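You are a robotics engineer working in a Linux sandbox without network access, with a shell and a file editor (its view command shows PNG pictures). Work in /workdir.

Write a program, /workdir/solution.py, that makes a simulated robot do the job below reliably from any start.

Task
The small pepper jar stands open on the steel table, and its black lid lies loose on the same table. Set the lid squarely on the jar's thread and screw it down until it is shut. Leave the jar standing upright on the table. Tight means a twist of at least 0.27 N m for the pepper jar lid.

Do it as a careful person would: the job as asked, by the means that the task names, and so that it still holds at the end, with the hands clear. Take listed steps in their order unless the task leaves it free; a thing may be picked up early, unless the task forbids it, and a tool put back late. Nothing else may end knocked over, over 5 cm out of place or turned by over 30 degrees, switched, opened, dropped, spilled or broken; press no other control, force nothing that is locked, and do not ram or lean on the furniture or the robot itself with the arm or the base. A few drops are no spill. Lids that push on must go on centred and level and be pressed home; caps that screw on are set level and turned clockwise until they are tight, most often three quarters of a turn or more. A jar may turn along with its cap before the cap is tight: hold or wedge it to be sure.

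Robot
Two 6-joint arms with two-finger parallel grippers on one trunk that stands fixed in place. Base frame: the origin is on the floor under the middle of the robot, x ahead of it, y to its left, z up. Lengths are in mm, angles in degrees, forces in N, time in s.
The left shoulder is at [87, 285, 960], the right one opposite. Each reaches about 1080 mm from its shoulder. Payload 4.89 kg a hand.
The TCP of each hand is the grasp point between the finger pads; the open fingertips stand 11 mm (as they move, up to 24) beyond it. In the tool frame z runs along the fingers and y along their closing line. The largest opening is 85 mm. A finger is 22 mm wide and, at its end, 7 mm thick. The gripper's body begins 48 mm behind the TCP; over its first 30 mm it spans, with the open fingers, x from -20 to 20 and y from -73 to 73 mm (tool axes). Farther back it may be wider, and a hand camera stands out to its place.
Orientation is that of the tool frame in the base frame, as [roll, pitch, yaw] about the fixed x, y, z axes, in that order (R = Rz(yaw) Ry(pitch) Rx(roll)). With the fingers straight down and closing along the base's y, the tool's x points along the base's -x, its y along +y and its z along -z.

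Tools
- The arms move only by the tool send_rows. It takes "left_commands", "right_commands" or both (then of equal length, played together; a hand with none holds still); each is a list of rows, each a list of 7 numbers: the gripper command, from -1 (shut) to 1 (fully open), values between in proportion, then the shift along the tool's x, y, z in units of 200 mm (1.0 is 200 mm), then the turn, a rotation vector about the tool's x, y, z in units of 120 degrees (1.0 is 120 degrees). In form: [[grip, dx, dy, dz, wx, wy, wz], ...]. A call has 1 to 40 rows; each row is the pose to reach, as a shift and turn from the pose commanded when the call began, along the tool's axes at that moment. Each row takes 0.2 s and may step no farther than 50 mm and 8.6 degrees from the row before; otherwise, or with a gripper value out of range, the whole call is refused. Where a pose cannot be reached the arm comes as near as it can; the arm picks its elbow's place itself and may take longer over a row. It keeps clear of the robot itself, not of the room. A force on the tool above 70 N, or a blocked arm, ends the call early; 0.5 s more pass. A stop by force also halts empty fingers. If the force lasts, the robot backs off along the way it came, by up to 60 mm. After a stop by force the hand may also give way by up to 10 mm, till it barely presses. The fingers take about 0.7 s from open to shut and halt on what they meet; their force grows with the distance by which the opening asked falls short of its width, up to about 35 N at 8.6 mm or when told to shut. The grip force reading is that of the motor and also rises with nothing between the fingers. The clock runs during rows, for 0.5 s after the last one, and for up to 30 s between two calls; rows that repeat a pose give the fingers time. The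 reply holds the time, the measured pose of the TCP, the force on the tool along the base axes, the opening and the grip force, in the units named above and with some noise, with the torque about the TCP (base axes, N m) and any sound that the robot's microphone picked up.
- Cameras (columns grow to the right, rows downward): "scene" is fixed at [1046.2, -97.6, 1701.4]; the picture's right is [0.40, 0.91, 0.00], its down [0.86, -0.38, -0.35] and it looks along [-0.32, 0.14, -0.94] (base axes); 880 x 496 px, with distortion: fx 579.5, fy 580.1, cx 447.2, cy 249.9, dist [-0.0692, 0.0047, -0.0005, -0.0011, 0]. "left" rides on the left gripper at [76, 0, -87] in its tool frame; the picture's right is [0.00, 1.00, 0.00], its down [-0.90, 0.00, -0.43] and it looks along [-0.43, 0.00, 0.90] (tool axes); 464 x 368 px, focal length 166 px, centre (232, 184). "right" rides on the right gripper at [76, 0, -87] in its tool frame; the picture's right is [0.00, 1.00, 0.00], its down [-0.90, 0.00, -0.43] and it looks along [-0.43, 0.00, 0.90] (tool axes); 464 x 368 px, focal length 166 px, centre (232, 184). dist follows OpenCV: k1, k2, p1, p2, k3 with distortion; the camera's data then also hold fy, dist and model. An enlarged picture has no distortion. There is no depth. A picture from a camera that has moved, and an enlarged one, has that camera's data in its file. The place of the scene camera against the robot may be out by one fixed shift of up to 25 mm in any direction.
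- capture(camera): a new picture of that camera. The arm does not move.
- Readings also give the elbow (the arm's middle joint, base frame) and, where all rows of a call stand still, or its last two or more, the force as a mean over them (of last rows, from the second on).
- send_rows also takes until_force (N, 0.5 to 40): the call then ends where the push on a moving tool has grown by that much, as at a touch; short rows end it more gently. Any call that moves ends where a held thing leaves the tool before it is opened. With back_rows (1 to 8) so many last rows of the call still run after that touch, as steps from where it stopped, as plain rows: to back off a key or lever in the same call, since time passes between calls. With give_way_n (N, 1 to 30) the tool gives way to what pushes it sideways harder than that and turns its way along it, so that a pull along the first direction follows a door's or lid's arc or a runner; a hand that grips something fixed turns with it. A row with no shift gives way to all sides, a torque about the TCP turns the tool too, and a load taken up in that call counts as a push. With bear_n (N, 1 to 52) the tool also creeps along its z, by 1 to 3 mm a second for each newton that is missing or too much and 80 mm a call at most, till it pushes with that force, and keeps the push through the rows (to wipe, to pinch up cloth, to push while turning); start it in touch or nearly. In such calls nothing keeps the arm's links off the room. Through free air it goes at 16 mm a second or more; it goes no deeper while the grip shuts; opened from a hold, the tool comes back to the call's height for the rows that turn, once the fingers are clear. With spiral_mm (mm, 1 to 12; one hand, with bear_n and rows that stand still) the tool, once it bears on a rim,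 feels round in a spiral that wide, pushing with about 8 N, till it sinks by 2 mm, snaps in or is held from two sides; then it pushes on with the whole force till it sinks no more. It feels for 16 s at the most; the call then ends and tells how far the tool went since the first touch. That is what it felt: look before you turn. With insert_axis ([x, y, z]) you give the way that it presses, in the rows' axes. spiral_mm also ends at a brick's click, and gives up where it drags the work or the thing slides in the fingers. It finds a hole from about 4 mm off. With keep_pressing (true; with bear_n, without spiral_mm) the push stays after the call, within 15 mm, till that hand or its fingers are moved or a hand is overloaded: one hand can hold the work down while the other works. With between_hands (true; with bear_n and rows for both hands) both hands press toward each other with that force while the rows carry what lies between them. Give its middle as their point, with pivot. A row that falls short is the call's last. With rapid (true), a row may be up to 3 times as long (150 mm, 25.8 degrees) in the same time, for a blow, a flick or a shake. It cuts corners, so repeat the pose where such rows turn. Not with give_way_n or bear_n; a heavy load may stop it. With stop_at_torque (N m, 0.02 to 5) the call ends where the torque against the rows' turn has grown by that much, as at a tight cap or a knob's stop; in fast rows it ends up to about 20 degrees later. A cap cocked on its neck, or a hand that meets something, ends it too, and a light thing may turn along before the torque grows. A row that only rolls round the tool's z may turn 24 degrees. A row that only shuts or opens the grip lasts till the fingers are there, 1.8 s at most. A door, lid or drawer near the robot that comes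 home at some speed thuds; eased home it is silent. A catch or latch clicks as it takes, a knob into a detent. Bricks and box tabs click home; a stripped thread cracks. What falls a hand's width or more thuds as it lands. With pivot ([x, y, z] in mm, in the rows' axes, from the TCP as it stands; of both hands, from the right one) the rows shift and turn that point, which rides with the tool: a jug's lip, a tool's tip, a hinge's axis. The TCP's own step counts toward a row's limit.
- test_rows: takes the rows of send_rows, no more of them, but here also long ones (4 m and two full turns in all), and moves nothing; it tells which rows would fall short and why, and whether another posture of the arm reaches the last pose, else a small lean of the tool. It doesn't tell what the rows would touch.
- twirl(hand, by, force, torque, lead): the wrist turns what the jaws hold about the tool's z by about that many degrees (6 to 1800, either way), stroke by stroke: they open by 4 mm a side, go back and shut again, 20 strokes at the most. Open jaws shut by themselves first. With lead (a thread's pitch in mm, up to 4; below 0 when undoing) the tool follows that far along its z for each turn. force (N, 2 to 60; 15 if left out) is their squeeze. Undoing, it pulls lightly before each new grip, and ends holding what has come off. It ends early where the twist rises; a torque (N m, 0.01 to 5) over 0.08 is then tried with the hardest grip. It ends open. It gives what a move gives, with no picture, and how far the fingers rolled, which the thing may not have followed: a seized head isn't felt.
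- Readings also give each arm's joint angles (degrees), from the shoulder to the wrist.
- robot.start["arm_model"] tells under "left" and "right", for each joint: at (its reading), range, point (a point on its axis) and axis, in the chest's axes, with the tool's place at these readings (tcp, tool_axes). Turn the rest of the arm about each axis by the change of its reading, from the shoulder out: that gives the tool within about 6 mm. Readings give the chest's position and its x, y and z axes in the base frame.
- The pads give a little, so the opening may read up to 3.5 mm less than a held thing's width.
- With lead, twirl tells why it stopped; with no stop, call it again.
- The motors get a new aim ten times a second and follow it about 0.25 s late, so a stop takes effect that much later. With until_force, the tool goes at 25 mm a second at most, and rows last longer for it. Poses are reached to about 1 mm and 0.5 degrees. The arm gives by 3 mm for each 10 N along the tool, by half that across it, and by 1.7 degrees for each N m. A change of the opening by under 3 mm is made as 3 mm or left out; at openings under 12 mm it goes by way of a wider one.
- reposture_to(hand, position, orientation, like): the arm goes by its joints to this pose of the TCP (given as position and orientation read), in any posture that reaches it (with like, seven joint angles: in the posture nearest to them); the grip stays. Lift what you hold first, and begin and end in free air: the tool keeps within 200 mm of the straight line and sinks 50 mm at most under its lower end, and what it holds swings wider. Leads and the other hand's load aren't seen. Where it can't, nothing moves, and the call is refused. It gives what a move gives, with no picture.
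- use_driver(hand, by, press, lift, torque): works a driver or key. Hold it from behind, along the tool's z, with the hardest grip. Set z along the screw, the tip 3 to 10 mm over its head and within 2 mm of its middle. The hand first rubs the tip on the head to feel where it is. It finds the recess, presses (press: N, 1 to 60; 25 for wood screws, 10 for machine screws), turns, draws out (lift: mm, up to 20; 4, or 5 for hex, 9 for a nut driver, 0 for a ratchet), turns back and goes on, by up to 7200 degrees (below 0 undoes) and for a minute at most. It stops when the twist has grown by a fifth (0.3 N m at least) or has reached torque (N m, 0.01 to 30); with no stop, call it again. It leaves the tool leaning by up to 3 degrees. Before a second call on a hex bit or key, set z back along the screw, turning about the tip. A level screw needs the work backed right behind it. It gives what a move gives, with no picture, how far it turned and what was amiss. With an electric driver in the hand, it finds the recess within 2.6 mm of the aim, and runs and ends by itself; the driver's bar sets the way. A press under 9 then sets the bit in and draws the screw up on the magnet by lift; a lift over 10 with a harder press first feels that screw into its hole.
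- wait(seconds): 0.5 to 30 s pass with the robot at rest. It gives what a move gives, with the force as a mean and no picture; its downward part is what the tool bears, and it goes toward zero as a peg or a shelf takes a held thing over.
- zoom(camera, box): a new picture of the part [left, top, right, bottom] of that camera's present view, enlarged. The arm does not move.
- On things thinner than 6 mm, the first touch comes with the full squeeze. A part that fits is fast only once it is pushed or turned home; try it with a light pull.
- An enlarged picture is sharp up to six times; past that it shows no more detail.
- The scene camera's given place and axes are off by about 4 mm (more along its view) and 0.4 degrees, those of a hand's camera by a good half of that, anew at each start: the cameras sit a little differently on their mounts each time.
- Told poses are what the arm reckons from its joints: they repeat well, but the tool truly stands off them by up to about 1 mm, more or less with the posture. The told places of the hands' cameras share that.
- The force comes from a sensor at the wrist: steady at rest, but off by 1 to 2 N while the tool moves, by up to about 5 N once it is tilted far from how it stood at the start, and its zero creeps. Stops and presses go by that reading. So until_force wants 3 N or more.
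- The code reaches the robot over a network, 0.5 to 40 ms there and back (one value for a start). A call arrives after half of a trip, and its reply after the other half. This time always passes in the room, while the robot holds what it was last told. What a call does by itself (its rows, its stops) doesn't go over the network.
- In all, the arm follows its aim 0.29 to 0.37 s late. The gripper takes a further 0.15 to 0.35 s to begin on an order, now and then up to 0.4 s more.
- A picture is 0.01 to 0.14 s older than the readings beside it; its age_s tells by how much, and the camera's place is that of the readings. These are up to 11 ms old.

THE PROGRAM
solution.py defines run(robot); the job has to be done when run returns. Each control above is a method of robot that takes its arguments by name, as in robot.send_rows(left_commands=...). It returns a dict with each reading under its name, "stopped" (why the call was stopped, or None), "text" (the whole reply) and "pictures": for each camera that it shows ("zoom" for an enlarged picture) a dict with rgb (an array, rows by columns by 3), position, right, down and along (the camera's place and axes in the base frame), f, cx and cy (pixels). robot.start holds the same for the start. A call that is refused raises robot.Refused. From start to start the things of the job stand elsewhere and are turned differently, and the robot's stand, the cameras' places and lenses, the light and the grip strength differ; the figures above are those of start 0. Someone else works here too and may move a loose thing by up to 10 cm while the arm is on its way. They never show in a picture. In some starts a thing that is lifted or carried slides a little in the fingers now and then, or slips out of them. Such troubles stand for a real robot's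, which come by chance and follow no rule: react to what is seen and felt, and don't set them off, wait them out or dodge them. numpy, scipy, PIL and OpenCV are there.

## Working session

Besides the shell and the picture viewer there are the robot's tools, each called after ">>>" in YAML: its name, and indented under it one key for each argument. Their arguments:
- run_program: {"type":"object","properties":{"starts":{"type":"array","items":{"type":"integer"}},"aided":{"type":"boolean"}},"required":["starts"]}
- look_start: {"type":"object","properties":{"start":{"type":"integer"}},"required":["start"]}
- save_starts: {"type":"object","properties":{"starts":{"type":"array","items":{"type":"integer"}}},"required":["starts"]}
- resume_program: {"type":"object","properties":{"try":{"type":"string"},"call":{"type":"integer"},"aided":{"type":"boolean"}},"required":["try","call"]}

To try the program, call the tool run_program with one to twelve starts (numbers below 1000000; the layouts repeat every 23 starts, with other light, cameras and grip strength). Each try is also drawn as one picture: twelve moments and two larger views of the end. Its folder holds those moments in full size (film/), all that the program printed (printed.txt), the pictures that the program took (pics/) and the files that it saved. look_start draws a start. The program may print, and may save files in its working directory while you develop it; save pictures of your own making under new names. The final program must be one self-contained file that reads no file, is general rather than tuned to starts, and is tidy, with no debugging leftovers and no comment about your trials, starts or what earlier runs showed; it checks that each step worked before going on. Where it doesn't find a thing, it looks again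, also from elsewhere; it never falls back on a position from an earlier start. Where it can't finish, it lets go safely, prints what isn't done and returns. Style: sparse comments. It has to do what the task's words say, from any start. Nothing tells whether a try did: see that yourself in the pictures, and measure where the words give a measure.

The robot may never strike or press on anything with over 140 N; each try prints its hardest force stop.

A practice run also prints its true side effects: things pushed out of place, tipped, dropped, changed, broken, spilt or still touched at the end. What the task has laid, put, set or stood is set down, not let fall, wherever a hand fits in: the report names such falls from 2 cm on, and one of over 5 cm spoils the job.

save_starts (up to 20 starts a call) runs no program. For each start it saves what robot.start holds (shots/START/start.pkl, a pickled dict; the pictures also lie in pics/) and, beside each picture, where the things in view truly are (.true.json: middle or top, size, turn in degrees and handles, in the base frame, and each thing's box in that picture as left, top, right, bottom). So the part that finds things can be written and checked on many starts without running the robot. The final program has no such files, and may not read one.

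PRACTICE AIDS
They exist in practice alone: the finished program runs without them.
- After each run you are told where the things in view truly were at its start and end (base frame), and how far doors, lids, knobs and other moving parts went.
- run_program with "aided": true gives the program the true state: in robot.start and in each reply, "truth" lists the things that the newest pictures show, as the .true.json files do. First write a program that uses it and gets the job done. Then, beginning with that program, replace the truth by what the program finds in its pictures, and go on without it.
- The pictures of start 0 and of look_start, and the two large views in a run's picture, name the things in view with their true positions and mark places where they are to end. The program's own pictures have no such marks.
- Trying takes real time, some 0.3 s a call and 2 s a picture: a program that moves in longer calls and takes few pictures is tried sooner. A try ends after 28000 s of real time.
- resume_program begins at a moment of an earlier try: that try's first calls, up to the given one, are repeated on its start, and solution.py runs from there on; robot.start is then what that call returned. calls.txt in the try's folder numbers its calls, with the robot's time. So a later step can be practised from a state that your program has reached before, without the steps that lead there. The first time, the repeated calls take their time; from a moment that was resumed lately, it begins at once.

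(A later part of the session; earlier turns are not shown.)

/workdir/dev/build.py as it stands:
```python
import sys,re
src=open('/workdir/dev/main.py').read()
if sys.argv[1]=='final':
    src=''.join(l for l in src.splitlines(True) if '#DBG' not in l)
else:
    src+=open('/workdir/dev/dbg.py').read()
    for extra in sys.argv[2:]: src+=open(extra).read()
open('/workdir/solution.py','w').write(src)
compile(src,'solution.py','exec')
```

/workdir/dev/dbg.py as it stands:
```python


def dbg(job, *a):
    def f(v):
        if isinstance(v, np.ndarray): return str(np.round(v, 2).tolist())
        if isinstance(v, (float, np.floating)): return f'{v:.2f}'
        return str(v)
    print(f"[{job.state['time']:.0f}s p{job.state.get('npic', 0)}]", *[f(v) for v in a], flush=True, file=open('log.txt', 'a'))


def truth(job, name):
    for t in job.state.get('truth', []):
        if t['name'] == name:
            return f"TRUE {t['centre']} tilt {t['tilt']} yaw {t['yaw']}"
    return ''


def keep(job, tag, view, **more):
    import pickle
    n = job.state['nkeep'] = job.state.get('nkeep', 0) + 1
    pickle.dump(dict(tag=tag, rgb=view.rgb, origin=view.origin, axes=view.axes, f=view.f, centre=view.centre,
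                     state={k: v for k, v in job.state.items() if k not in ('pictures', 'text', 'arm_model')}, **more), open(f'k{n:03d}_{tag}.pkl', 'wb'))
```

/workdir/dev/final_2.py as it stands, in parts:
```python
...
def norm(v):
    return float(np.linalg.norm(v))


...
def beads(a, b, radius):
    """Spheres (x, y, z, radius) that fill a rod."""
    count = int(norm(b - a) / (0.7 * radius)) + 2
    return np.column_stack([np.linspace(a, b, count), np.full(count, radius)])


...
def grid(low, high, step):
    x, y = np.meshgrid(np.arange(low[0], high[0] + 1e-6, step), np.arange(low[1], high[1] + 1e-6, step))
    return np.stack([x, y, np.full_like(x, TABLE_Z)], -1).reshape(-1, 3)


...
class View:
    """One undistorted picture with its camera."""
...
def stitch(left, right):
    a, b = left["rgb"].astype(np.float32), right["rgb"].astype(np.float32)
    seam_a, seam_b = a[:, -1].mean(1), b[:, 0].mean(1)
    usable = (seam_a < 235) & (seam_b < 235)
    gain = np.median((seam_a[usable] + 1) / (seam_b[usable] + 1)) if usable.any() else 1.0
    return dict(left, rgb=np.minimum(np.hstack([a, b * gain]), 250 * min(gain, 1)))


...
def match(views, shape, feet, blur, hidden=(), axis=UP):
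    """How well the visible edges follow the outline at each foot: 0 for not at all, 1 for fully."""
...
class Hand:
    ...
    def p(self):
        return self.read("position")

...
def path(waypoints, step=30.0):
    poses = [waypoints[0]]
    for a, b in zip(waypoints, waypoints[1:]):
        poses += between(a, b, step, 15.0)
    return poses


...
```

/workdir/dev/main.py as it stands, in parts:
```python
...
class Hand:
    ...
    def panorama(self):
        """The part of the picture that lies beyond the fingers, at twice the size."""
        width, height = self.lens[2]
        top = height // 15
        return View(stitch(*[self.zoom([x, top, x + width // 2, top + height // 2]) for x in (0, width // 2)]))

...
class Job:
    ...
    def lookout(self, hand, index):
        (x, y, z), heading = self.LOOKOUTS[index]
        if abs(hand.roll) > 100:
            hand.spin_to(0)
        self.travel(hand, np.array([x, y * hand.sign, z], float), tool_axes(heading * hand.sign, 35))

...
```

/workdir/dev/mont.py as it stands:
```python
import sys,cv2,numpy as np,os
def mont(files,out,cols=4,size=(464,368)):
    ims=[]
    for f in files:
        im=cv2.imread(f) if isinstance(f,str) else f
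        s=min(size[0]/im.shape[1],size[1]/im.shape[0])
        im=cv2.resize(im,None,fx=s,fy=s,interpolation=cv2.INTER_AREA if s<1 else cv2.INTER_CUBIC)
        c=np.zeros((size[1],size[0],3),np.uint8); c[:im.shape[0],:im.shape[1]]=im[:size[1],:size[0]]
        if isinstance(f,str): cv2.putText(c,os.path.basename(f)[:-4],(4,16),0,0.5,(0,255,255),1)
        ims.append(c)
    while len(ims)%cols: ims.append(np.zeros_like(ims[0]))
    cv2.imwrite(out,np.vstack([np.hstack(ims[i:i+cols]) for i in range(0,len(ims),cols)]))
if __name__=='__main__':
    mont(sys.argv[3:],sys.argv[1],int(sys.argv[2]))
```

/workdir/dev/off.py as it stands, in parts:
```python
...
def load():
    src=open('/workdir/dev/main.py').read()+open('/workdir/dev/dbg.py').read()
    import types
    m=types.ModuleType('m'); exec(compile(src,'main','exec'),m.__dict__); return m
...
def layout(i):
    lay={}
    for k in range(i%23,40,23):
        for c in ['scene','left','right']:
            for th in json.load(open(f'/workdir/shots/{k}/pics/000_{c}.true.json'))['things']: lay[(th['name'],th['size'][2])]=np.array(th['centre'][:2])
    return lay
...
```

View /workdir/dev/m620023.png

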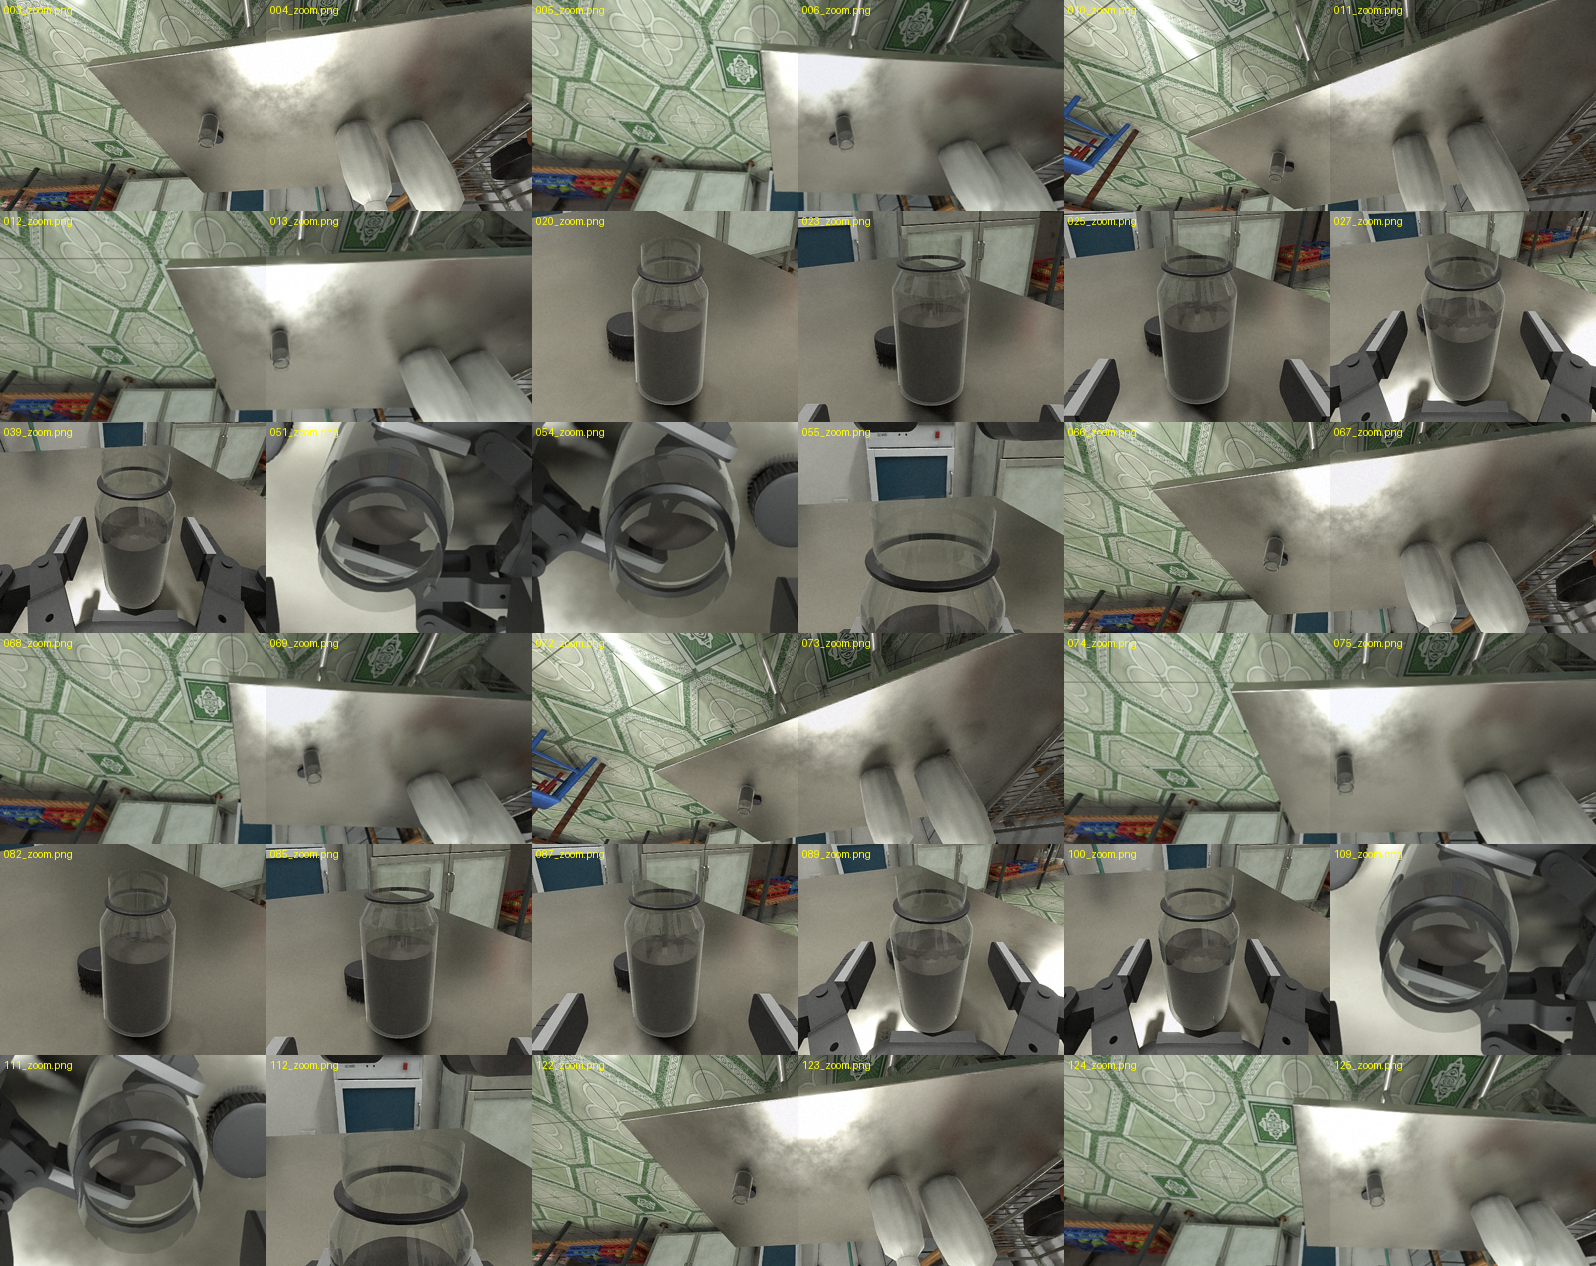

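View /workdir/runs/037_start620023/film.png

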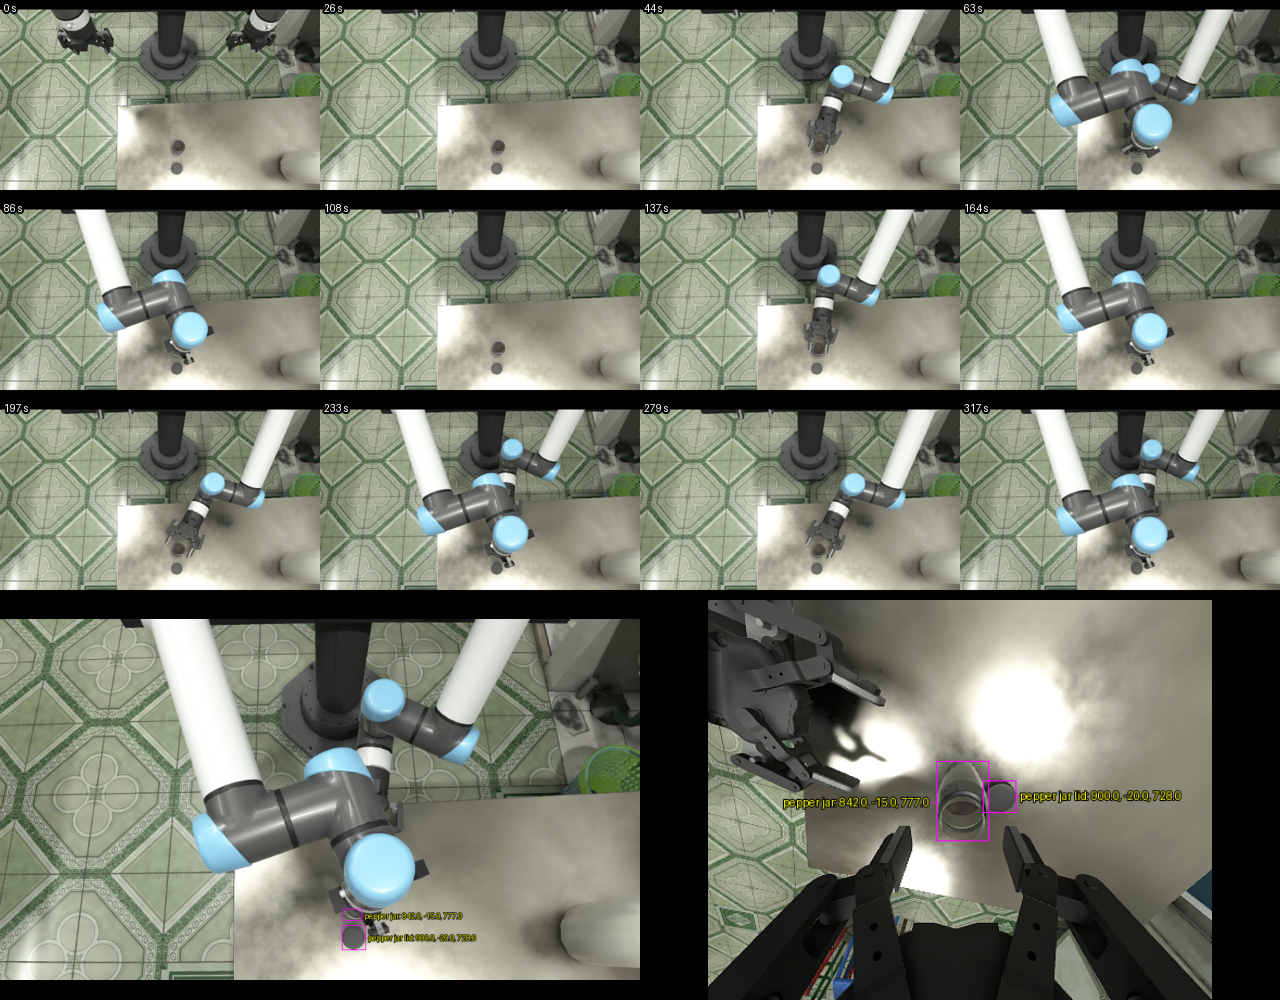

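```bash
cd /workdir && cat dev/off.py; cat > dev/resurvey.py <<'E'
import sys,glob,json,os,importlib.util,numpy as np
from PIL import Image
spec=importlib.util.spec_from_file_location('S',sys.argv[2] if len(sys.argv)>2 else '/workdir/dev/final_2.py'); S=importlib.util.module_from_spec(spec); spec.loader.exec_module(S)
def pic(f):
    d=json.load(open(f[:-4]+'.json')); d['rgb']=np.array(Image.open(f).convert('RGB')); return d
def views_of(d,first=0,n=4):
    fs=sorted(glob.glob(d+'/pics/*_zoom.png'))[first:first+2*n]
    return [S.View(S.stitch(pic(a),pic(b))) for a,b in zip(fs[::2],fs[1::2])]
def peaks(feet,scores,n=4):
    scores=scores.copy(); out=[]
    for _ in range(n):
        i=scores.argmax(); out.append((feet[i][:2].tolist(),round(float(scores[i]),2))); scores[np.linalg.norm(feet-feet[i],axis=1)<35]=-1
    return out
if __name__=='__main__':
  for first in (0,16):
    v=views_of(sys.argv[1],first)
    feet=S.grid((500,-500),(1350,850),5.0)
    sc=S.match(v,S.JAR,feet,1.3); jar=feet[sc.argmax()]; print('jar',peaks(feet,sc,2))
    hid=S.beads(jar+5*S.UP,jar+58*S.UP,27)
    sc=S.match(v,S.LID,feet,1.3,hid); sc[np.linalg.norm(feet-jar,axis=1)<40]=0
    print('lid',peaks(feet,sc,6))
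    t=np.array([[900,-20,720.]])
    print('true',S.match(v,S.LID,t,1.3,hid),[S.match([x],S.LID,t,1.3,hid).round(2) for x in v],[S.match([x],S.LID,t,1.3).round(2) for x in v])
E
python3 dev/resurvey.py runs/037_start620023; grep -h "survey lid" runs/0{15,17,18,22,23,24,25,35}*/log.txt | awk '{print $8,$10,$5,$6}' | sort -n | head -20
```

```text
import sys,pickle,numpy as np,importlib.util
sys.path.insert(0,'/workdir')
def load():
    src=open('/workdir/dev/main.py').read()+open('/workdir/dev/dbg.py').read()
    import types
    m=types.ModuleType('m'); exec(compile(src,'main','exec'),m.__dict__); return m
class Fake:
    class Refused(Exception): pass
    def __init__(s,i): s.start=pickle.load(open(f'/workdir/shots/{i}/start.pkl','rb'))
import cv2,glob
from mont import mont
def kview(m,f):
    k=pickle.load(open(f,'rb'))
    v=m.View(dict(position=k['origin'],right=k['axes'][0],down=k['axes'][1],along=k['axes'][2],f=k['f'],cx=k['centre'][0]+.5,cy=k['centre'][1]+.5,rgb=k['rgb']))
    return v,k
def img(v,gamma=0.6):
    a=np.clip(np.asarray(v.rgb,np.float32),0,255)/255
    return np.ascontiguousarray((a**gamma*255).astype(np.uint8)[...,::-1])
def draw(m,im,v,shape,foot,axis=None,col=(0,0,255)):
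    uv,n=m.outline(v,shape,np.asarray(foot,float),m.UP if axis is None else axis)
    for p in uv: cv2.circle(im,(int(p[0]*16),int(p[1]*16)),14,col,-1,cv2.LINE_AA,4)
    return im
def label(im,t,y=16):
    cv2.putText(im,t,(4,y),0,0.5,(0,255,255),1); return im
def tr(k,name):
    for t in k['state'].get('truth',[]):
        if t['name']==name: return t
import json
def layout(i):
    lay={}
    for k in range(i%23,40,23):
        for c in ['scene','left','right']:
            for th in json.load(open(f'/workdir/shots/{k}/pics/000_{c}.true.json'))['things']: lay[(th['name'],th['size'][2])]=np.array(th['centre'][:2])
    return lay
def sviews(m,i):
    out,_=pickle.load(open(glob.glob(f'/workdir/runs/00[78]_start{i}/survey.pkl')[0],'rb'))
    return [m.View(m.stitch(*p)) for s,p in out]
jar [([825.0, -15.0], 0.46), ([1335.0, -50.0], 0.33)]
lid [([875.0, 415.0], 0.57), ([885.0, 590.0], 0.57), ([910.0, -25.0], 0.52), ([1350.0, -50.0], 0.47), ([920.0, 580.0], 0.46), ([1120.0, -480.0], 0.43)]
true [0.37233643] [array([0.49]), array([0.48]), array([0.67]), array([-0.15])] [array([0.35]), array([0.38]), array([0.33]), array([-0.15])]
jar [([830.0, -15.0], 0.46), ([1335.0, -50.0], 0.32)]
lid [([875.0, 590.0], 0.58), ([875.0, 410.0], 0.57), ([910.0, -25.0], 0.48), ([910.0, 575.0], 0.47), ([1350.0, -50.0], 0.46), ([870.0, 445.0], 0.45)]
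true [0.32445705] [array([0.54]), array([0.34]), array([0.49]), array([-0.07])] [array([0.48]), array([0.31]), array([0.31]), array([0.])]
0.68 0.59 [905.0, -20.0,
0.69 0.58 [900.0, -20.0,
0.71 0.49 [940.0, -65.0,
0.74 0.50 [945.0, -70.0,
0.78 0.63 [1005.0, -120.0,
0.79 0.61 [995.0, -115.0,
0.79 0.63 [1000.0, -115.0,
0.80 0.50 [915.0, -160.0,
0.80 0.54 [950.0, -20.0,
0.81 0.46 [900.0, -120.0,
0.81 0.61 [995.0, -115.0,
0.82 0.48 [905.0, -120.0,
0.82 0.55 [950.0, -70.0,
0.82 0.56 [950.0, -15.0,
0.83 0.51 [905.0, -75.0,
0.83 0.52 [950.0, -115.0,
0.83 0.63 [1000.0, -120.0,
0.84 0.51 [945.0, -120.0,
0.84 0.62 [995.0, -120.0,
0.85 0.52 [900.0, -70.0,grep: runs/023*/log.txt: No such file or directory
grep: runs/024*/log.txt: No such file or directory
```

```bash
cd /workdir && nproc && ls runs | cut -d_ -f1 | uniq -c | tr '\n' ' ' && cat > dev/evalsurvey.py <<'E'
import sys,glob,os,pickle,numpy as np
sys.argv=[sys.argv[0],'','/workdir/dev/final_2.py']
sys.path.insert(0,'/workdir/dev')
from resurvey import *
from off import layout
import cv2; cv2.setNumThreads(1)
def one(d):
    try:
        st=int(d.split('start')[1]); lay=layout(st); v=views_of(d)
        if len(v)<4: return None
    except Exception as e: return None
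    feet=S.grid((500,-500),(1350,850),5.0)
    js=S.match(v,S.JAR,feet,1.3); jar=feet[js.argmax()]
    bs=S.match(v,S.BOTTLE,feet,1.5)
    ls=S.match(v,S.LID,feet,1.3,S.beads(jar+5*S.UP,jar+58*S.UP,27))
    return d,st,lay,js.astype(np.float16),bs.astype(np.float16),ls.astype(np.float16)
if __name__=='__main__':
    from multiprocessing import Pool
    ds=[d for d in sorted(glob.glob('/workdir/runs/*_start*')) if int(os.path.basename(d)[:3]) in (14,15,17,18,22,23,24,25,26,36,37)]
    with Pool(os.cpu_count()) as p: r=[x for x in p.map(one,ds) if x]
    pickle.dump(r,open('/workdir/dev/survey_scores.pkl','wb')); print(len(r))
E
time timeout 570 python3 dev/evalsurvey.py
```

```text
2
      1 003       1 004       1 005       1 006      12 007      11 008       1 009       1 010       1 011       8 012      12 013      12 014      12 015      12 016      12 017      12 018      12 019      11 020      12 021      12 022       1 023       1 024      12 025      12 026       1 027       1 028       1 029       1 030       1 031       1 032       1 033       1 034      12 035      12 036      12 037 108
real	5m16.642s
user	10m19.912s
sys	0m3.009s
```

```bash
cd /workdir && cat > dev/evalsurvey2.py <<'E'
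import sys,pickle,numpy as np,os
sys.argv=[sys.argv[0],'','/workdir/dev/final_2.py']
sys.path.insert(0,'/workdir/dev')
from resurvey import *
r=pickle.load(open('dev/survey_scores.pkl','rb')); feet=S.grid((500,-500),(1350,850),5.0)
D=lambda p:np.linalg.norm(feet[:,:2]-np.array(p)[:2],axis=1)
rows=[]
for d,st,lay,js,bs,ls in r:
    js,bs,ls=[np.array(x,float) for x in (js,bs,ls)]
    jar=lay[('pepper jar',113.0)]; lid=[v for k,v in lay.items() if 'lid' in k[0]]; bot=[v for k,v in lay.items() if 'bottle' in k[0]]
    jt=js[D(jar)<18].max(); jf=js[D(jar)>40].max()
    bt=[round(bs[D(b)<25].max(),2) for b in bot]
    B=[];s=bs.copy(); s[D(jar)<75]=0
    while s.max()>.3: B.append((feet[s.argmax()][:2],s.max())); s[D(B[-1][0])<110]=0
    false=[(b.tolist(),round(x,2)) for b,x in B if all(np.linalg.norm(b-t)>40 for t in bot)]
    l=ls.copy(); l[D(jar)<40]=0
    for b,x in B:
        if x>.35: l[D(b)<75]=0
    best=feet[l.argmax()]; lt=l.max(); l[D(best)<40]=0
    rows.append((os.path.basename(d),st%23,jt,jf,lt,best[:2].tolist(),[x.tolist() for x in lid],l.max(),feet[l.argmax()][:2].tolist(),bt,false))
print('jar lowest margin'); [print(x[0],x[1],round(x[2],2),round(x[3],2)) for x in sorted(rows,key=lambda x:x[2]-x[3])[:8]]
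print('jar lowest', sorted(round(x[2],2) for x in rows)[:12],'false highest',sorted(round(x[3],2) for x in rows)[-12:])
print('lid lowest'); [print(x[0],x[1],round(x[4],2),x[5],x[6],round(x[7],2),x[8]) for x in sorted(rows,key=lambda x:x[4])[:12]]
print('lid false highest'); [print(x[0],x[1],round(x[4],2),x[5],x[6],round(x[7],2),x[8]) for x in sorted(rows,key=lambda x:-x[7])[:10]]
print('bottles lowest'); [print(x[0],x[1],x[9]) for x in sorted(rows,key=lambda x:min(x[9]))[:10]]
print('false bottles'); [print(x[0],x[1],x[10]) for x in rows if x[10]]
E
python3 dev/evalsurvey2.py | cut -c1-200 | sed 's/np.float64//g' | head -90
```

```text
jar lowest margin
037_start620017 6 0.42 0.33
022_start7008 16 0.46 0.33
037_start620024 13 0.38 0.25
037_start620023 12 0.46 0.33
022_start7006 14 0.47 0.32
015_start236 6 0.49 0.32
025_start880011 8 0.5 0.32
026_start610012 6 0.52 0.34
jar lowest [(0.38), (0.42), (0.46), (0.46), (0.47), (0.47), (0.49), (0.49), (0.49), (0.5), np.float6
lid lowest
037_start620023 12 0.55 [870.0, 410.0] [] 0.52 [910.0, -25.0]
014_start114 22 0.57 [1000.0, -110.0] [] 0.53 [940.0, 495.0]
017_start3002 12 0.68 [900.0, -20.0] [] 0.44 [870.0, 15.0]
022_start7004 12 0.68 [905.0, -20.0] [] 0.53 [845.0, 420.0]
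017_start3010 20 0.72 [940.0, -65.0] [[950.0, -70.0]] 0.46 [790.0, 115.0]
018_start45 22 0.74 [1000.0, -120.0] [] 0.42 [865.0, -100.0]
025_start880011 8 0.74 [945.0, -70.0] [[950.0, -70.0]] 0.41 [790.0, 690.0]
014_start1001 12 0.75 [905.0, -20.0] [] 0.42 [870.0, 10.0]
025_start880002 22 0.77 [1005.0, -115.0] [] 0.42 [1110.0, 775.0]
014_start1000 11 0.77 [890.0, -25.0] [] 0.5 [720.0, 555.0]
015_start252 22 0.78 [1005.0, -120.0] [] 0.43 [975.0, -85.0]
026_start610001 18 0.78 [905.0, -120.0] [[900.0, -120.0]] 0.46 [870.0, -100.0]
lid false highest
017_start3009 19 0.91 [1000.0, -120.0] [] 0.56 [965.0, -100.0]
014_start114 22 0.57 [1000.0, -110.0] [] 0.53 [940.0, 495.0]
018_start44 21 0.85 [945.0, -15.0] [] 0.53 [905.0, 585.0]
025_start880007 4 0.91 [950.0, -120.0] [[950.0, -120.0]] 0.53 [915.0, -100.0]
026_start610002 19 0.93 [1000.0, -120.0] [] 0.53 [965.0, -100.0]
022_start7004 12 0.68 [905.0, -20.0] [] 0.53 [845.0, 420.0]
026_start610008 2 0.93 [955.0, -120.0] [[950.0, -120.0]] 0.52 [920.0, -100.0]
018_start48 2 0.83 [955.0, -120.0] [[950.0, -120.0]] 0.52 [920.0, -95.0]
017_start3001 11 0.93 [900.0, -20.0] [] 0.52 [725.0, 560.0]
037_start620023 12 0.55 [870.0, 410.0] [] 0.52 [910.0, -25.0]
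bottles lowestTraceback (most recent call last):
  File "/workdir/dev/evalsurvey2.py", line 25, in <module>
    print('bottles lowest'); [print(x[0],x[1],x[9]) for x in sorted(rows,key=lambda x:min(x[9]))[:10]]
                                                             ~~~~~~^^^^^^^^^^^^^^^^^^^^^^^^^^^^^
  File "/workdir/dev/evalsurvey2.py", line 25, in <lambda>
    print('bottles lowest'); [print(x[0],x[1],x[9]) for x in sorted(rows,key=lambda x:min(x[9]))[:10]]
                                                                                      ~~~^^^^^^
ValueError: min() iterable argument is empty
```

```bash
cd /workdir && sed -i 's/key=lambda x:min(x\[9\])/key=lambda x:min(x[9]+[9])/; s/rows.append((os.path.basename(d),st%23,jt,jf,lt,best\[:2\].tolist(),\[x.tolist() for x in lid\],l.max(),feet\[l.argmax()\]\[:2\].tolist(),bt,false))/rows.append((os.path.basename(d),st%23,jt,jf,lt,best[:2].tolist(),[x.tolist() for x in lid],l.max(),feet[l.argmax()][:2].tolist(),bt,false,[(b.tolist(),round(x,2)) for b,x in B]))/' dev/evalsurvey2.py && cat >> dev/evalsurvey2.py <<'E'
print('all'); [print(x[0],x[1],x[11]) for x in rows if len([b for b in x[11] if b[1]>.35])!=2 or x[0].endswith('620023')]
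E
python3 dev/evalsurvey2.py | sed 's/np.float64//g' | cut -c1-200 | sed -n '/bottles lowest/,$p' | grep -v "^false" | awk '/^all/{f=1} f||NR<12'; grep -h "bottle" runs/0{14,15,17,18,22,25}*/log.txt | awk '{print $3,$NF}' | sort | uniq -c | awk '{printf "%s:%s:%s ",$2,$3,$1}'
```

```text
bottles lowest
014_start500006 9 [(0.5), (0.3)]
022_start7001 9 [(0.49), (0.32)]
037_start620020 9 [(0.54), (0.33)]
022_start7004 12 [(0.52), (0.35)]
018_start47 1 [(0.64), (0.36)]
036_start620006 18 [(0.6), (0.36)]
014_start1002 13 [(0.65), (0.37)]
014_start20003 16 [(0.72), (0.37)]
015_start248 18 [(0.71), (0.37)]
017_start3008 18 [(0.59), (0.37)]
all
014_start1000 11 [([785.0, 595.0], (0.61)), ([1185.0, -320.0], (0.42)), ([1185.0, -430.0], (0.42)), ([1345.0, -150.0], (0.41)), ([785.0, 760.0], (0.32)), ([1320.0, 600.0], (0.3))]
014_start1001 12 [([910.0, 440.0], (0.66)), ([925.0, 615.0], (0.46)), ([1200.0, -310.0], (0.44)), ([1180.0, -425.0], (0.4))]
014_start1002 13 [([825.0, 525.0], (0.65)), ([1210.0, -345.0], (0.48)), ([1215.0, -460.0], (0.41)), ([835.0, 700.0], (0.37))]
014_start112 20 [([790.0, 390.0], (0.64)), ([1195.0, -335.0], (0.46)), ([805.0, 565.0], (0.44)), ([1190.0, -445.0], (0.39))]
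014_start113 21 [([940.0, 440.0], (0.61)), ([950.0, 610.0], (0.47)), ([1205.0, -315.0], (0.45)), ([1210.0, -435.0], (0.39))]
014_start114 22 [([995.0, 350.0], (0.47)), ([1010.0, 525.0], (0.44)), ([1210.0, -460.0], (0.43)), ([890.0, 840.0], (0.36)), ([545.0, 265.0], (0.33)), ([1275.0, -365.0], (0.32)), ([1085.0, 840.0], (0.3
014_start20001 14 [([880.0, 440.0], (0.6)), ([895.0, 615.0], (0.48)), ([1200.0, -315.0], (0.44)), ([1200.0, -425.0], (0.41)), ([810.0, 700.0], (0.3))]
014_start20002 15 [([830.0, 375.0], (0.6)), ([845.0, 550.0], (0.54)), ([1200.0, -315.0], (0.46)), ([1205.0, -425.0], (0.39)), ([750.0, 620.0], (0.32))]
014_start20003 16 [([775.0, 480.0], (0.72)), ([1230.0, -335.0], (0.45)), ([1155.0, -425.0], (0.39)), ([795.0, 655.0], (0.37))]
014_start500004 7 [([825.0, 555.0], (0.56)), ([1200.0, -335.0], (0.47)), ([850.0, 745.0], (0.4)), ([1205.0, -445.0], (0.39))]
014_start500005 8 [([840.0, 465.0], (0.52)), ([840.0, 635.0], (0.47)), ([1210.0, -340.0], (0.45)), ([1205.0, -450.0], (0.4))]
014_start500006 9 [([670.0, 400.0], (0.5)), ([1220.0, -335.0], (0.48)), ([1160.0, -450.0], (0.39)), ([1320.0, -175.0], (0.31))]
015_start230 0 [([1005.0, 340.0], (0.59)), ([1020.0, 510.0], (0.5)), ([1195.0, -475.0], (0.4)), ([1250.0, -370.0], (0.4)), ([855.0, 830.0], (0.35)), ([545.0, 265.0], (0.33))]
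015_start231 1 [([830.0, 510.0], (0.5)), ([1190.0, -335.0], (0.45)), ([855.0, 695.0], (0.42)), ([1190.0, -445.0], (0.39))]
015_start232 2 [([825.0, 515.0], (0.52)), ([1185.0, -460.0], (0.42)), ([840.0, 685.0], (0.38)), ([1250.0, -365.0], (0.36)), ([810.0, 840.0], (0.3))]
015_start233 3 [([840.0, 390.0], (0.59)), ([855.0, 565.0], (0.53)), ([1230.0, -345.0], (0.47)), ([1200.0, -455.0], (0.39)), ([540.0, 280.0], (0.36)), ([760.0, 635.0], (0.34))]
015_start234 4 [([825.0, 410.0], (0.69)), ([840.0, 580.0], (0.47)), ([1185.0, -455.0], (0.42)), ([1250.0, -365.0], (0.35)), ([830.0, 840.0], (0.31))]
015_start235 5 [([870.0, 390.0], (0.62)), ([1230.0, -335.0], (0.48)), ([885.0, 565.0], (0.47)), ([1165.0, -430.0], (0.44))]
015_start236 6 [([820.0, 390.0], (0.59)), ([835.0, 565.0], (0.48)), ([1220.0, -335.0], (0.48)), ([1160.0, -430.0], (0.4))]
015_start240 10 [([925.0, 345.0], (0.59)), ([935.0, 515.0], (0.5)), ([1210.0, -375.0], (0.44)), ([1160.0, -480.0], (0.39)), ([1350.0, -195.0], (0.35))]
015_start247 17 [([790.0, 635.0], (0.61)), ([1215.0, -310.0], (0.46)), ([1180.0, -420.0], (0.42))]
015_start248 18 [([775.0, 445.0], (0.71)), ([1170.0, -465.0], (0.4)), ([1240.0, -375.0], (0.38)), ([795.0, 620.0], (0.37))]
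015_start249 19 [([780.0, 345.0], (0.58)), ([790.0, 515.0], (0.52)), ([1230.0, -470.0], (0.43)), ([1225.0, -360.0], (0.35)), ([540.0, 265.0], (0.33))]
015_start252 22 [([980.0, 340.0], (0.64)), ([990.0, 510.0], (0.55)), ([1205.0, -460.0], (0.42)), ([865.0, 835.0], (0.38)), ([1280.0, -375.0], (0.37)), ([545.0, 265.0], (0.31))]
017_start3001 11 [([790.0, 600.0], (0.63)), ([1210.0, -310.0], (0.45)), ([1160.0, -410.0], (0.43)), ([1350.0, -150.0], (0.34))]
017_start3002 12 [([905.0, 445.0], (0.67)), ([920.0, 620.0], (0.47)), ([1225.0, -310.0], (0.43)), ([1160.0, -405.0], (0.42))]
017_start3003 13 [([835.0, 535.0], (0.44)), ([1200.0, -330.0], (0.42)), ([840.0, 700.0], (0.42)), ([1195.0, -445.0], (0.4))]
017_start3004 14 [([880.0, 445.0], (0.58)), ([895.0, 620.0], (0.46)), ([1210.0, -315.0], (0.46)), ([1215.0, -425.0], (0.41))]
017_start3005 15 [([835.0, 380.0], (0.47)), ([855.0, 565.0], (0.45)), ([1210.0, -320.0], (0.45)), ([1215.0, -430.0], (0.42)), ([760.0, 635.0], (0.33))]
017_start3006 16 [([775.0, 480.0], (0.53)), ([1230.0, -335.0], (0.48)), ([1165.0, -430.0], (0.41)), ([795.0, 655.0], (0.39))]
017_start3007 17 [([770.0, 625.0], (0.5)), ([1205.0, -305.0], (0.47)), ([1155.0, -405.0], (0.38)), ([1335.0, 480.0], (0.32)), ([1345.0, 595.0], (0.31))]
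017_start3008 18 [([780.0, 445.0], (0.59)), ([1240.0, -380.0], (0.42)), ([1175.0, -470.0], (0.42)), ([790.0, 620.0], (0.37))]
017_start3009 19 [([780.0, 345.0], (0.55)), ([790.0, 510.0], (0.45)), ([1205.0, -460.0], (0.42)), ([1275.0, -375.0], (0.34)), ([860.0, 835.0], (0.3))]
017_start3010 20 [([805.0, 395.0], (0.54)), ([1210.0, -340.0], (0.48)), ([1210.0, -460.0], (0.42)), ([810.0, 575.0], (0.38)), ([735.0, 665.0], (0.3))]
017_start3011 21 [([935.0, 440.0], (0.64)), ([1220.0, -305.0], (0.49)), ([950.0, 610.0], (0.47)), ([1220.0, -440.0], (0.38))]
017_start3012 22 [([975.0, 340.0], (0.65)), ([985.0, 510.0], (0.53)), ([1200.0, -470.0], (0.41)), ([1260.0, -370.0], (0.36)), ([860.0, 835.0], (0.34)), ([540.0, 265.0], (0.33))]
018_start41 18 [([775.0, 445.0], (0.73)), ([1160.0, -455.0], (0.41)), ([1225.0, -360.0], (0.39)), ([795.0, 620.0], (0.37)), ([1350.0, -200.0], (0.34))]
018_start42 19 [([780.0, 345.0], (0.53)), ([795.0, 520.0], (0.45)), ([1215.0, -455.0], (0.42)), ([1275.0, -360.0], (0.31))]
018_start43 20 [([790.0, 390.0], (0.58)), ([1215.0, -340.0], (0.46)), ([805.0, 565.0], (0.42)), ([1215.0, -450.0], (0.41))]
018_start44 21 [([955.0, 455.0], (0.48)), ([965.0, 630.0], (0.44)), ([1215.0, -315.0], (0.44)), ([1215.0, -430.0], (0.39))]
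018_start45 22 [([975.0, 340.0], (0.65)), ([985.0, 510.0], (0.55)), ([1210.0, -465.0], (0.42)), ([1215.0, -355.0], (0.35)), ([860.0, 835.0], (0.35)), ([545.0, 265.0], (0.31))]
018_start46 0 [([1005.0, 340.0], (0.52)), ([1015.0, 515.0], (0.47)), ([1230.0, -470.0], (0.42)), ([1220.0, -360.0], (0.36)), ([855.0, 840.0], (0.35)), ([540.0, 265.0], (0.31))]
018_start47 1 [([820.0, 510.0], (0.64)), ([1235.0, -335.0], (0.45)), ([1175.0, -455.0], (0.41)), ([840.0, 680.0], (0.36))]
018_start48 2 [([830.0, 520.0], (0.63)), ([1195.0, -460.0], (0.43)), ([840.0, 690.0], (0.43)), ([1265.0, -365.0], (0.37))]
018_start49 3 [([845.0, 390.0], (0.66)), ([855.0, 560.0], (0.54)), ([1235.0, -340.0], (0.46)), ([1210.0, -455.0], (0.4)), ([755.0, 620.0], (0.35)), ([550.0, 275.0], (0.33))]
018_start50 4 [([830.0, 410.0], (0.51)), ([840.0, 590.0], (0.45)), ([1225.0, -375.0], (0.41)), ([1175.0, -480.0], (0.38))]
018_start51 5 [([875.0, 395.0], (0.53)), ([1220.0, -340.0], (0.45)), ([1160.0, -435.0], (0.41)), ([885.0, 565.0], (0.39)), ([1350.0, -175.0], (0.35))]
018_start52 6 [([820.0, 390.0], (0.59)), ([830.0, 560.0], (0.53)), ([1220.0, -335.0], (0.47)), ([1165.0, -435.0], (0.42)), ([1350.0, -175.0], (0.34))]
022_start7001 9 [([665.0, 390.0], (0.49)), ([1230.0, -340.0], (0.49)), ([1160.0, -435.0], (0.43)), ([680.0, 565.0], (0.32))]
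022_start7002 10 [([920.0, 340.0], (0.63)), ([940.0, 515.0], (0.56)), ([1240.0, -380.0], (0.43)), ([1170.0, -470.0], (0.42))]
022_start7003 11 [([780.0, 585.0], (0.64)), ([1220.0, -310.0], (0.49)), ([1180.0, -420.0], (0.43)), ([795.0, 760.0], (0.33)), ([1260.0, 565.0], (0.31))]
022_start7004 12 [([915.0, 450.0], (0.52)), ([1200.0, -310.0], (0.43)), ([1160.0, -435.0], (0.4)), ([920.0, 615.0], (0.35)), ([1350.0, -145.0], (0.33))]
022_start7005 13 [([825.0, 525.0], (0.55)), ([1200.0, -340.0], (0.46)), ([1195.0, -450.0], (0.41)), ([830.0, 695.0], (0.4))]
022_start7006 14 [([875.0, 440.0], (0.67)), ([890.0, 615.0], (0.54)), ([1200.0, -315.0], (0.5)), ([1210.0, -435.0], (0.38)), ([790.0, 675.0], (0.34))]
022_start7007 15 [([830.0, 375.0], (0.53)), ([840.0, 545.0], (0.48)), ([1195.0, -310.0], (0.45)), ([1195.0, -425.0], (0.4)), ([750.0, 620.0], (0.3))]
022_start7008 16 [([775.0, 475.0], (0.49)), ([1225.0, -335.0], (0.47)), ([1165.0, -440.0], (0.4)), ([800.0, 650.0], (0.37))]
022_start7009 17 [([790.0, 640.0], (0.6)), ([1215.0, -310.0], (0.45)), ([1155.0, -405.0], (0.41)), ([1350.0, -145.0], (0.34)), ([1345.0, 480.0], (0.31))]
022_start7010 18 [([785.0, 450.0], (0.57)), ([1210.0, -375.0], (0.43)), ([1165.0, -485.0], (0.4)), ([805.0, 630.0], (0.38)), ([1345.0, 350.0], (0.31))]
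022_start7011 19 [([780.0, 340.0], (0.64)), ([795.0, 515.0], (0.51)), ([1210.0, -460.0], (0.42)), ([545.0, 265.0], (0.32))]
022_start7012 20 [([790.0, 390.0], (0.54)), ([1215.0, -340.0], (0.46)), ([805.0, 565.0], (0.42)), ([1215.0, -455.0], (0.39))]
025_start880001 21 [([940.0, 445.0], (0.68)), ([955.0, 620.0], (0.53)), ([1210.0, -315.0], (0.44)), ([1225.0, -435.0], (0.38))]
025_start880002 22 [([980.0, 345.0], (0.54)), ([990.0, 515.0], (0.5)), ([1215.0, -455.0], (0.43)), ([865.0, 845.0], (0.35))]
025_start880003 0 [([1020.0, 345.0], (0.58)), ([1030.0, 515.0], (0.46)), ([1215.0, -455.0], (0.42)), ([865.0, 845.0], (0.35))]
025_start880004 1 [([820.0, 510.0], (0.6)), ([1200.0, -335.0], (0.45)), ([830.0, 675.0], (0.37)), ([1180.0, -450.0], (0.36))]
025_start880005 2 [([830.0, 520.0], (0.51)), ([1185.0, -455.0], (0.43)), ([840.0, 690.0], (0.42)), ([1255.0, -365.0], (0.36)), ([810.0, 845.0], (0.31))]
025_start880006 3 [([845.0, 390.0], (0.61)), ([855.0, 560.0], (0.5)), ([1240.0, -345.0], (0.45)), ([1215.0, -460.0], (0.37))]
025_start880007 4 [([830.0, 415.0], (0.57)), ([840.0, 590.0], (0.52)), ([1180.0, -455.0], (0.42)), ([1240.0, -360.0], (0.33)), ([890.0, 755.0], (0.32))]
025_start880008 5 [([870.0, 395.0], (0.63)), ([880.0, 565.0], (0.51)), ([1230.0, -335.0], (0.48)), ([1165.0, -430.0], (0.44)), ([1350.0, -170.0], (0.31)), ([785.0, 635.0], (0.3))]
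025_start880009 6 [([815.0, 390.0], (0.61)), ([1230.0, -340.0], (0.47)), ([830.0, 565.0], (0.43)), ([1165.0, -435.0], (0.41)), ([1350.0, -175.0], (0.34))]
025_start880010 7 [([835.0, 560.0], (0.52)), ([1210.0, -340.0], (0.47)), ([850.0, 740.0], (0.43)), ([1180.0, -455.0], (0.39))]
025_start880011 8 [([835.0, 460.0], (0.51)), ([1205.0, -340.0], (0.46)), ([1205.0, -450.0], (0.44)), ([845.0, 635.0], (0.4)), ([525.0, 280.0], (0.3))]
025_start880012 9 [([665.0, 400.0], (0.52)), ([1235.0, -340.0], (0.48)), ([1160.0, -430.0], (0.42)), ([675.0, 570.0], (0.42))]
026_start610001 18 [([780.0, 445.0], (0.57)), ([1240.0, -380.0], (0.4)), ([795.0, 620.0], (0.39)), ([1165.0, -465.0], (0.38))]
026_start610002 19 [([780.0, 340.0], (0.62)), ([790.0, 510.0], (0.46)), ([1210.0, -475.0], (0.39)), ([1270.0, -375.0], (0.36)), ([545.0, 265.0], (0.34))]
026_start610003 20 [([790.0, 390.0], (0.6)), ([1200.0, -335.0], (0.47)), ([805.0, 560.0], (0.42)), ([1195.0, -455.0], (0.39))]
026_start610004 21 [([935.0, 435.0], (0.64)), ([1235.0, -310.0], (0.48)), ([945.0, 605.0], (0.47)), ([1185.0, -410.0], (0.39))]
026_start610005 22 [([965.0, 335.0], (0.59)), ([985.0, 510.0], (0.54)), ([1205.0, -455.0], (0.4)), ([865.0, 840.0], (0.33))]
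026_start610006 0 [([1015.0, 340.0], (0.48)), ([1025.0, 510.0], (0.45)), ([1200.0, -480.0], (0.41)), ([1245.0, -375.0], (0.37)), ([860.0, 835.0], (0.36))]
026_start610007 1 [([830.0, 510.0], (0.62)), ([1215.0, -340.0], (0.45)), ([845.0, 690.0], (0.42)), ([1180.0, -455.0], (0.4))]
026_start610008 2 [([830.0, 515.0], (0.6)), ([840.0, 685.0], (0.42)), ([1195.0, -460.0], (0.41)), ([1260.0, -365.0], (0.36)), ([805.0, 835.0], (0.32))]
026_start610009 3 [([850.0, 395.0], (0.53)), ([1230.0, -340.0], (0.49)), ([870.0, 580.0], (0.44)), ([1200.0, -455.0], (0.39)), ([545.0, 285.0], (0.35)), ([780.0, 660.0], (0.33))]
026_start610010 4 [([830.0, 410.0], (0.68)), ([845.0, 585.0], (0.52)), ([1185.0, -455.0], (0.43)), ([1275.0, -385.0], (0.34)), ([895.0, 750.0], (0.31)), ([815.0, 840.0], (0.3))]
026_start610011 5 [([870.0, 390.0], (0.57)), ([1220.0, -335.0], (0.46)), ([885.0, 565.0], (0.42)), ([1160.0, -430.0], (0.37))]
026_start610012 6 [([810.0, 390.0], (0.63)), ([1215.0, -335.0], (0.46)), ([825.0, 560.0], (0.45)), ([1155.0, -450.0], (0.4)), ([1300.0, -175.0], (0.3))]
036_start620001 13 [([825.0, 530.0], (0.58)), ([1195.0, -330.0], (0.47)), ([845.0, 710.0], (0.46)), ([1195.0, -440.0], (0.41))]
036_start620002 14 [([885.0, 450.0], (0.54)), ([900.0, 630.0], (0.44)), ([1200.0, -315.0], (0.44)), ([1180.0, -430.0], (0.39)), ([815.0, 715.0], (0.3))]
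036_start620003 15 [([835.0, 375.0], (0.55)), ([1210.0, -315.0], (0.47)), ([850.0, 550.0], (0.47)), ([1210.0, -425.0], (0.4)), ([765.0, 640.0], (0.32))]
036_start620004 16 [([780.0, 480.0], (0.58)), ([1235.0, -335.0], (0.46)), ([1170.0, -430.0], (0.42)), ([795.0, 655.0], (0.38))]
036_start620005 17 [([790.0, 635.0], (0.65)), ([1210.0, -310.0], (0.46)), ([1175.0, -420.0], (0.41)), ([1350.0, 585.0], (0.32)), ([1345.0, 400.0], (0.31)), ([1235.0, 555.0], (0.3))]
036_start620006 18 [([775.0, 450.0], (0.6)), ([1170.0, -460.0], (0.43)), ([1235.0, -365.0], (0.43)), ([790.0, 620.0], (0.36)), ([1350.0, -200.0], (0.36)), ([1350.0, -90.0], (0.31))]
036_start620007 19 [([785.0, 340.0], (0.5)), ([1210.0, -465.0], (0.42)), ([805.0, 530.0], (0.39)), ([1275.0, -375.0], (0.35)), ([550.0, 265.0], (0.35))]
036_start620008 20 [([785.0, 390.0], (0.59)), ([1195.0, -335.0], (0.48)), ([1175.0, -450.0], (0.39)), ([800.0, 565.0], (0.39))]
036_start620009 21 [([945.0, 445.0], (0.51)), ([960.0, 620.0], (0.46)), ([1205.0, -315.0], (0.45)), ([1205.0, -425.0], (0.4)), ([880.0, 710.0], (0.3))]
036_start620010 22 [([985.0, 345.0], (0.56)), ([995.0, 515.0], (0.45)), ([1205.0, -455.0], (0.41)), ([860.0, 840.0], (0.37)), ([545.0, 265.0], (0.31))]
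036_start620011 0 [([1010.0, 340.0], (0.64)), ([1030.0, 515.0], (0.56)), ([1205.0, -460.0], (0.4)), ([860.0, 840.0], (0.36)), ([1280.0, -375.0], (0.35)), ([555.0, 345.0], (0.32))]
036_start620012 1 [([835.0, 510.0], (0.61)), ([1205.0, -340.0], (0.46)), ([845.0, 680.0], (0.42)), ([1210.0, -450.0], (0.4))]
037_start620013 2 [([830.0, 520.0], (0.52)), ([840.0, 700.0], (0.42)), ([1185.0, -475.0], (0.4)), ([1255.0, -375.0], (0.35)), ([800.0, 840.0], (0.3))]
037_start620014 3 [([840.0, 385.0], (0.6)), ([855.0, 560.0], (0.52)), ([1215.0, -335.0], (0.45)), ([1200.0, -450.0], (0.39)), ([540.0, 280.0], (0.35)), ([760.0, 625.0], (0.34))]
037_start620015 4 [([840.0, 420.0], (0.58)), ([855.0, 600.0], (0.48)), ([1180.0, -460.0], (0.39)), ([1265.0, -380.0], (0.36))]
037_start620016 5 [([870.0, 390.0], (0.55)), ([1225.0, -340.0], (0.45)), ([890.0, 570.0], (0.43)), ([1160.0, -435.0], (0.42)), ([1350.0, -175.0], (0.36))]
037_start620017 6 [([810.0, 390.0], (0.58)), ([1220.0, -335.0], (0.49)), ([825.0, 560.0], (0.45)), ([1160.0, -430.0], (0.42)), ([1350.0, -170.0], (0.3))]
037_start620018 7 [([825.0, 555.0], (0.61)), ([1200.0, -335.0], (0.45)), ([1180.0, -455.0], (0.4)), ([855.0, 745.0], (0.4))]
037_start620019 8 [([830.0, 460.0], (0.52)), ([1200.0, -340.0], (0.47)), ([845.0, 640.0], (0.4)), ([1220.0, -465.0], (0.39))]
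037_start620020 9 [([660.0, 395.0], (0.54)), ([1215.0, -335.0], (0.47)), ([1160.0, -440.0], (0.42)), ([675.0, 565.0], (0.33)), ([1310.0, -175.0], (0.31))]
037_start620021 10 [([925.0, 340.0], (0.55)), ([945.0, 515.0], (0.45)), ([1160.0, -455.0], (0.44)), ([1235.0, -365.0], (0.41)), ([1350.0, -200.0], (0.31))]
037_start620022 11 [([785.0, 595.0], (0.56)), ([1215.0, -310.0], (0.43)), ([1180.0, -420.0], (0.4)), ([1350.0, -145.0], (0.31)), ([1265.0, 570.0], (0.3))]
037_start620023 12 [([930.0, 455.0], (0.51)), ([1190.0, -310.0], (0.42)), ([1185.0, -425.0], (0.4)), ([910.0, 620.0], (0.37))]
037_start620024 13 [([825.0, 525.0], (0.44)), ([1240.0, -350.0], (0.44)), ([850.0, 700.0], (0.4)), ([1210.0, -460.0], (0.4))]
bottle:0.35:5 bottle:0.36:4 bottle:0.37:8 bottle:0.38:2 bottle:0.39:3 bottle:0.40:3 bottle:0.41:4 bottle:0.42:5 bottle:0.43:3 bottle:0.44:3 bottle:0.45:5 bottle:0.46:2 bottle:0.47:6 bottle:0.48:5 bottle:0.49:6 bottle:0.50:2 bottle:0.51:6 bottle:0.52:6 bottle:0.53:8 bottle:0.54:6 bottle:0.55:9 bottle:0.56:3 bottle:0.57:4 bottle:0.58:4 bottle:0.59:1 bottle:0.60:3 bottle:0.61:4 bottle:0.62:6 bottle:0.63:7 bottle:0.64:4 bottle:0.65:1 bottle:0.66:1 bottle:0.67:3 bottle:0.68:2 bottle:0.70:1 bottle:0.71:1 no:0.24:8 no:0.25:7 no:0.26:2 no:0.27:5 no:0.28:4 no:0.29:8 no:0.30:14 no:0.31:6 no:0.32:5 no:0.33:4 no:0.34:3 no:0.35:6 
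```

```bash
cd /workdir && cat > dev/lookall.py <<'E'


def run(robot):
    job = Job(robot)
    hands = [job.holder, job.capper]
    for left, right in ((0, 0), (1, 2), (2, 1), (3, 3)):
        for hand in hands if left < 2 else hands[::-1]:
            job.lookout(hand, left if hand.sign > 0 else right)
        [hand.panorama() for hand in hands]
E
python3 dev/build.py dbg dev/lookall.py; python3 -c "
b=23*28000
print([b+23*k+12 for k in range(8)]+[620023,114]+[620024,620017])
print([b+23*k+l for l in (22,20,8,13) for k in range(3)])"
```

```text
[644012, 644035, 644058, 644081, 644104, 644127, 644150, 644173, 620023, 114, 620024, 620017]
[644022, 644045, 644068, 644020, 644043, 644066, 644008, 644031, 644054, 644013, 644036, 644059]
```

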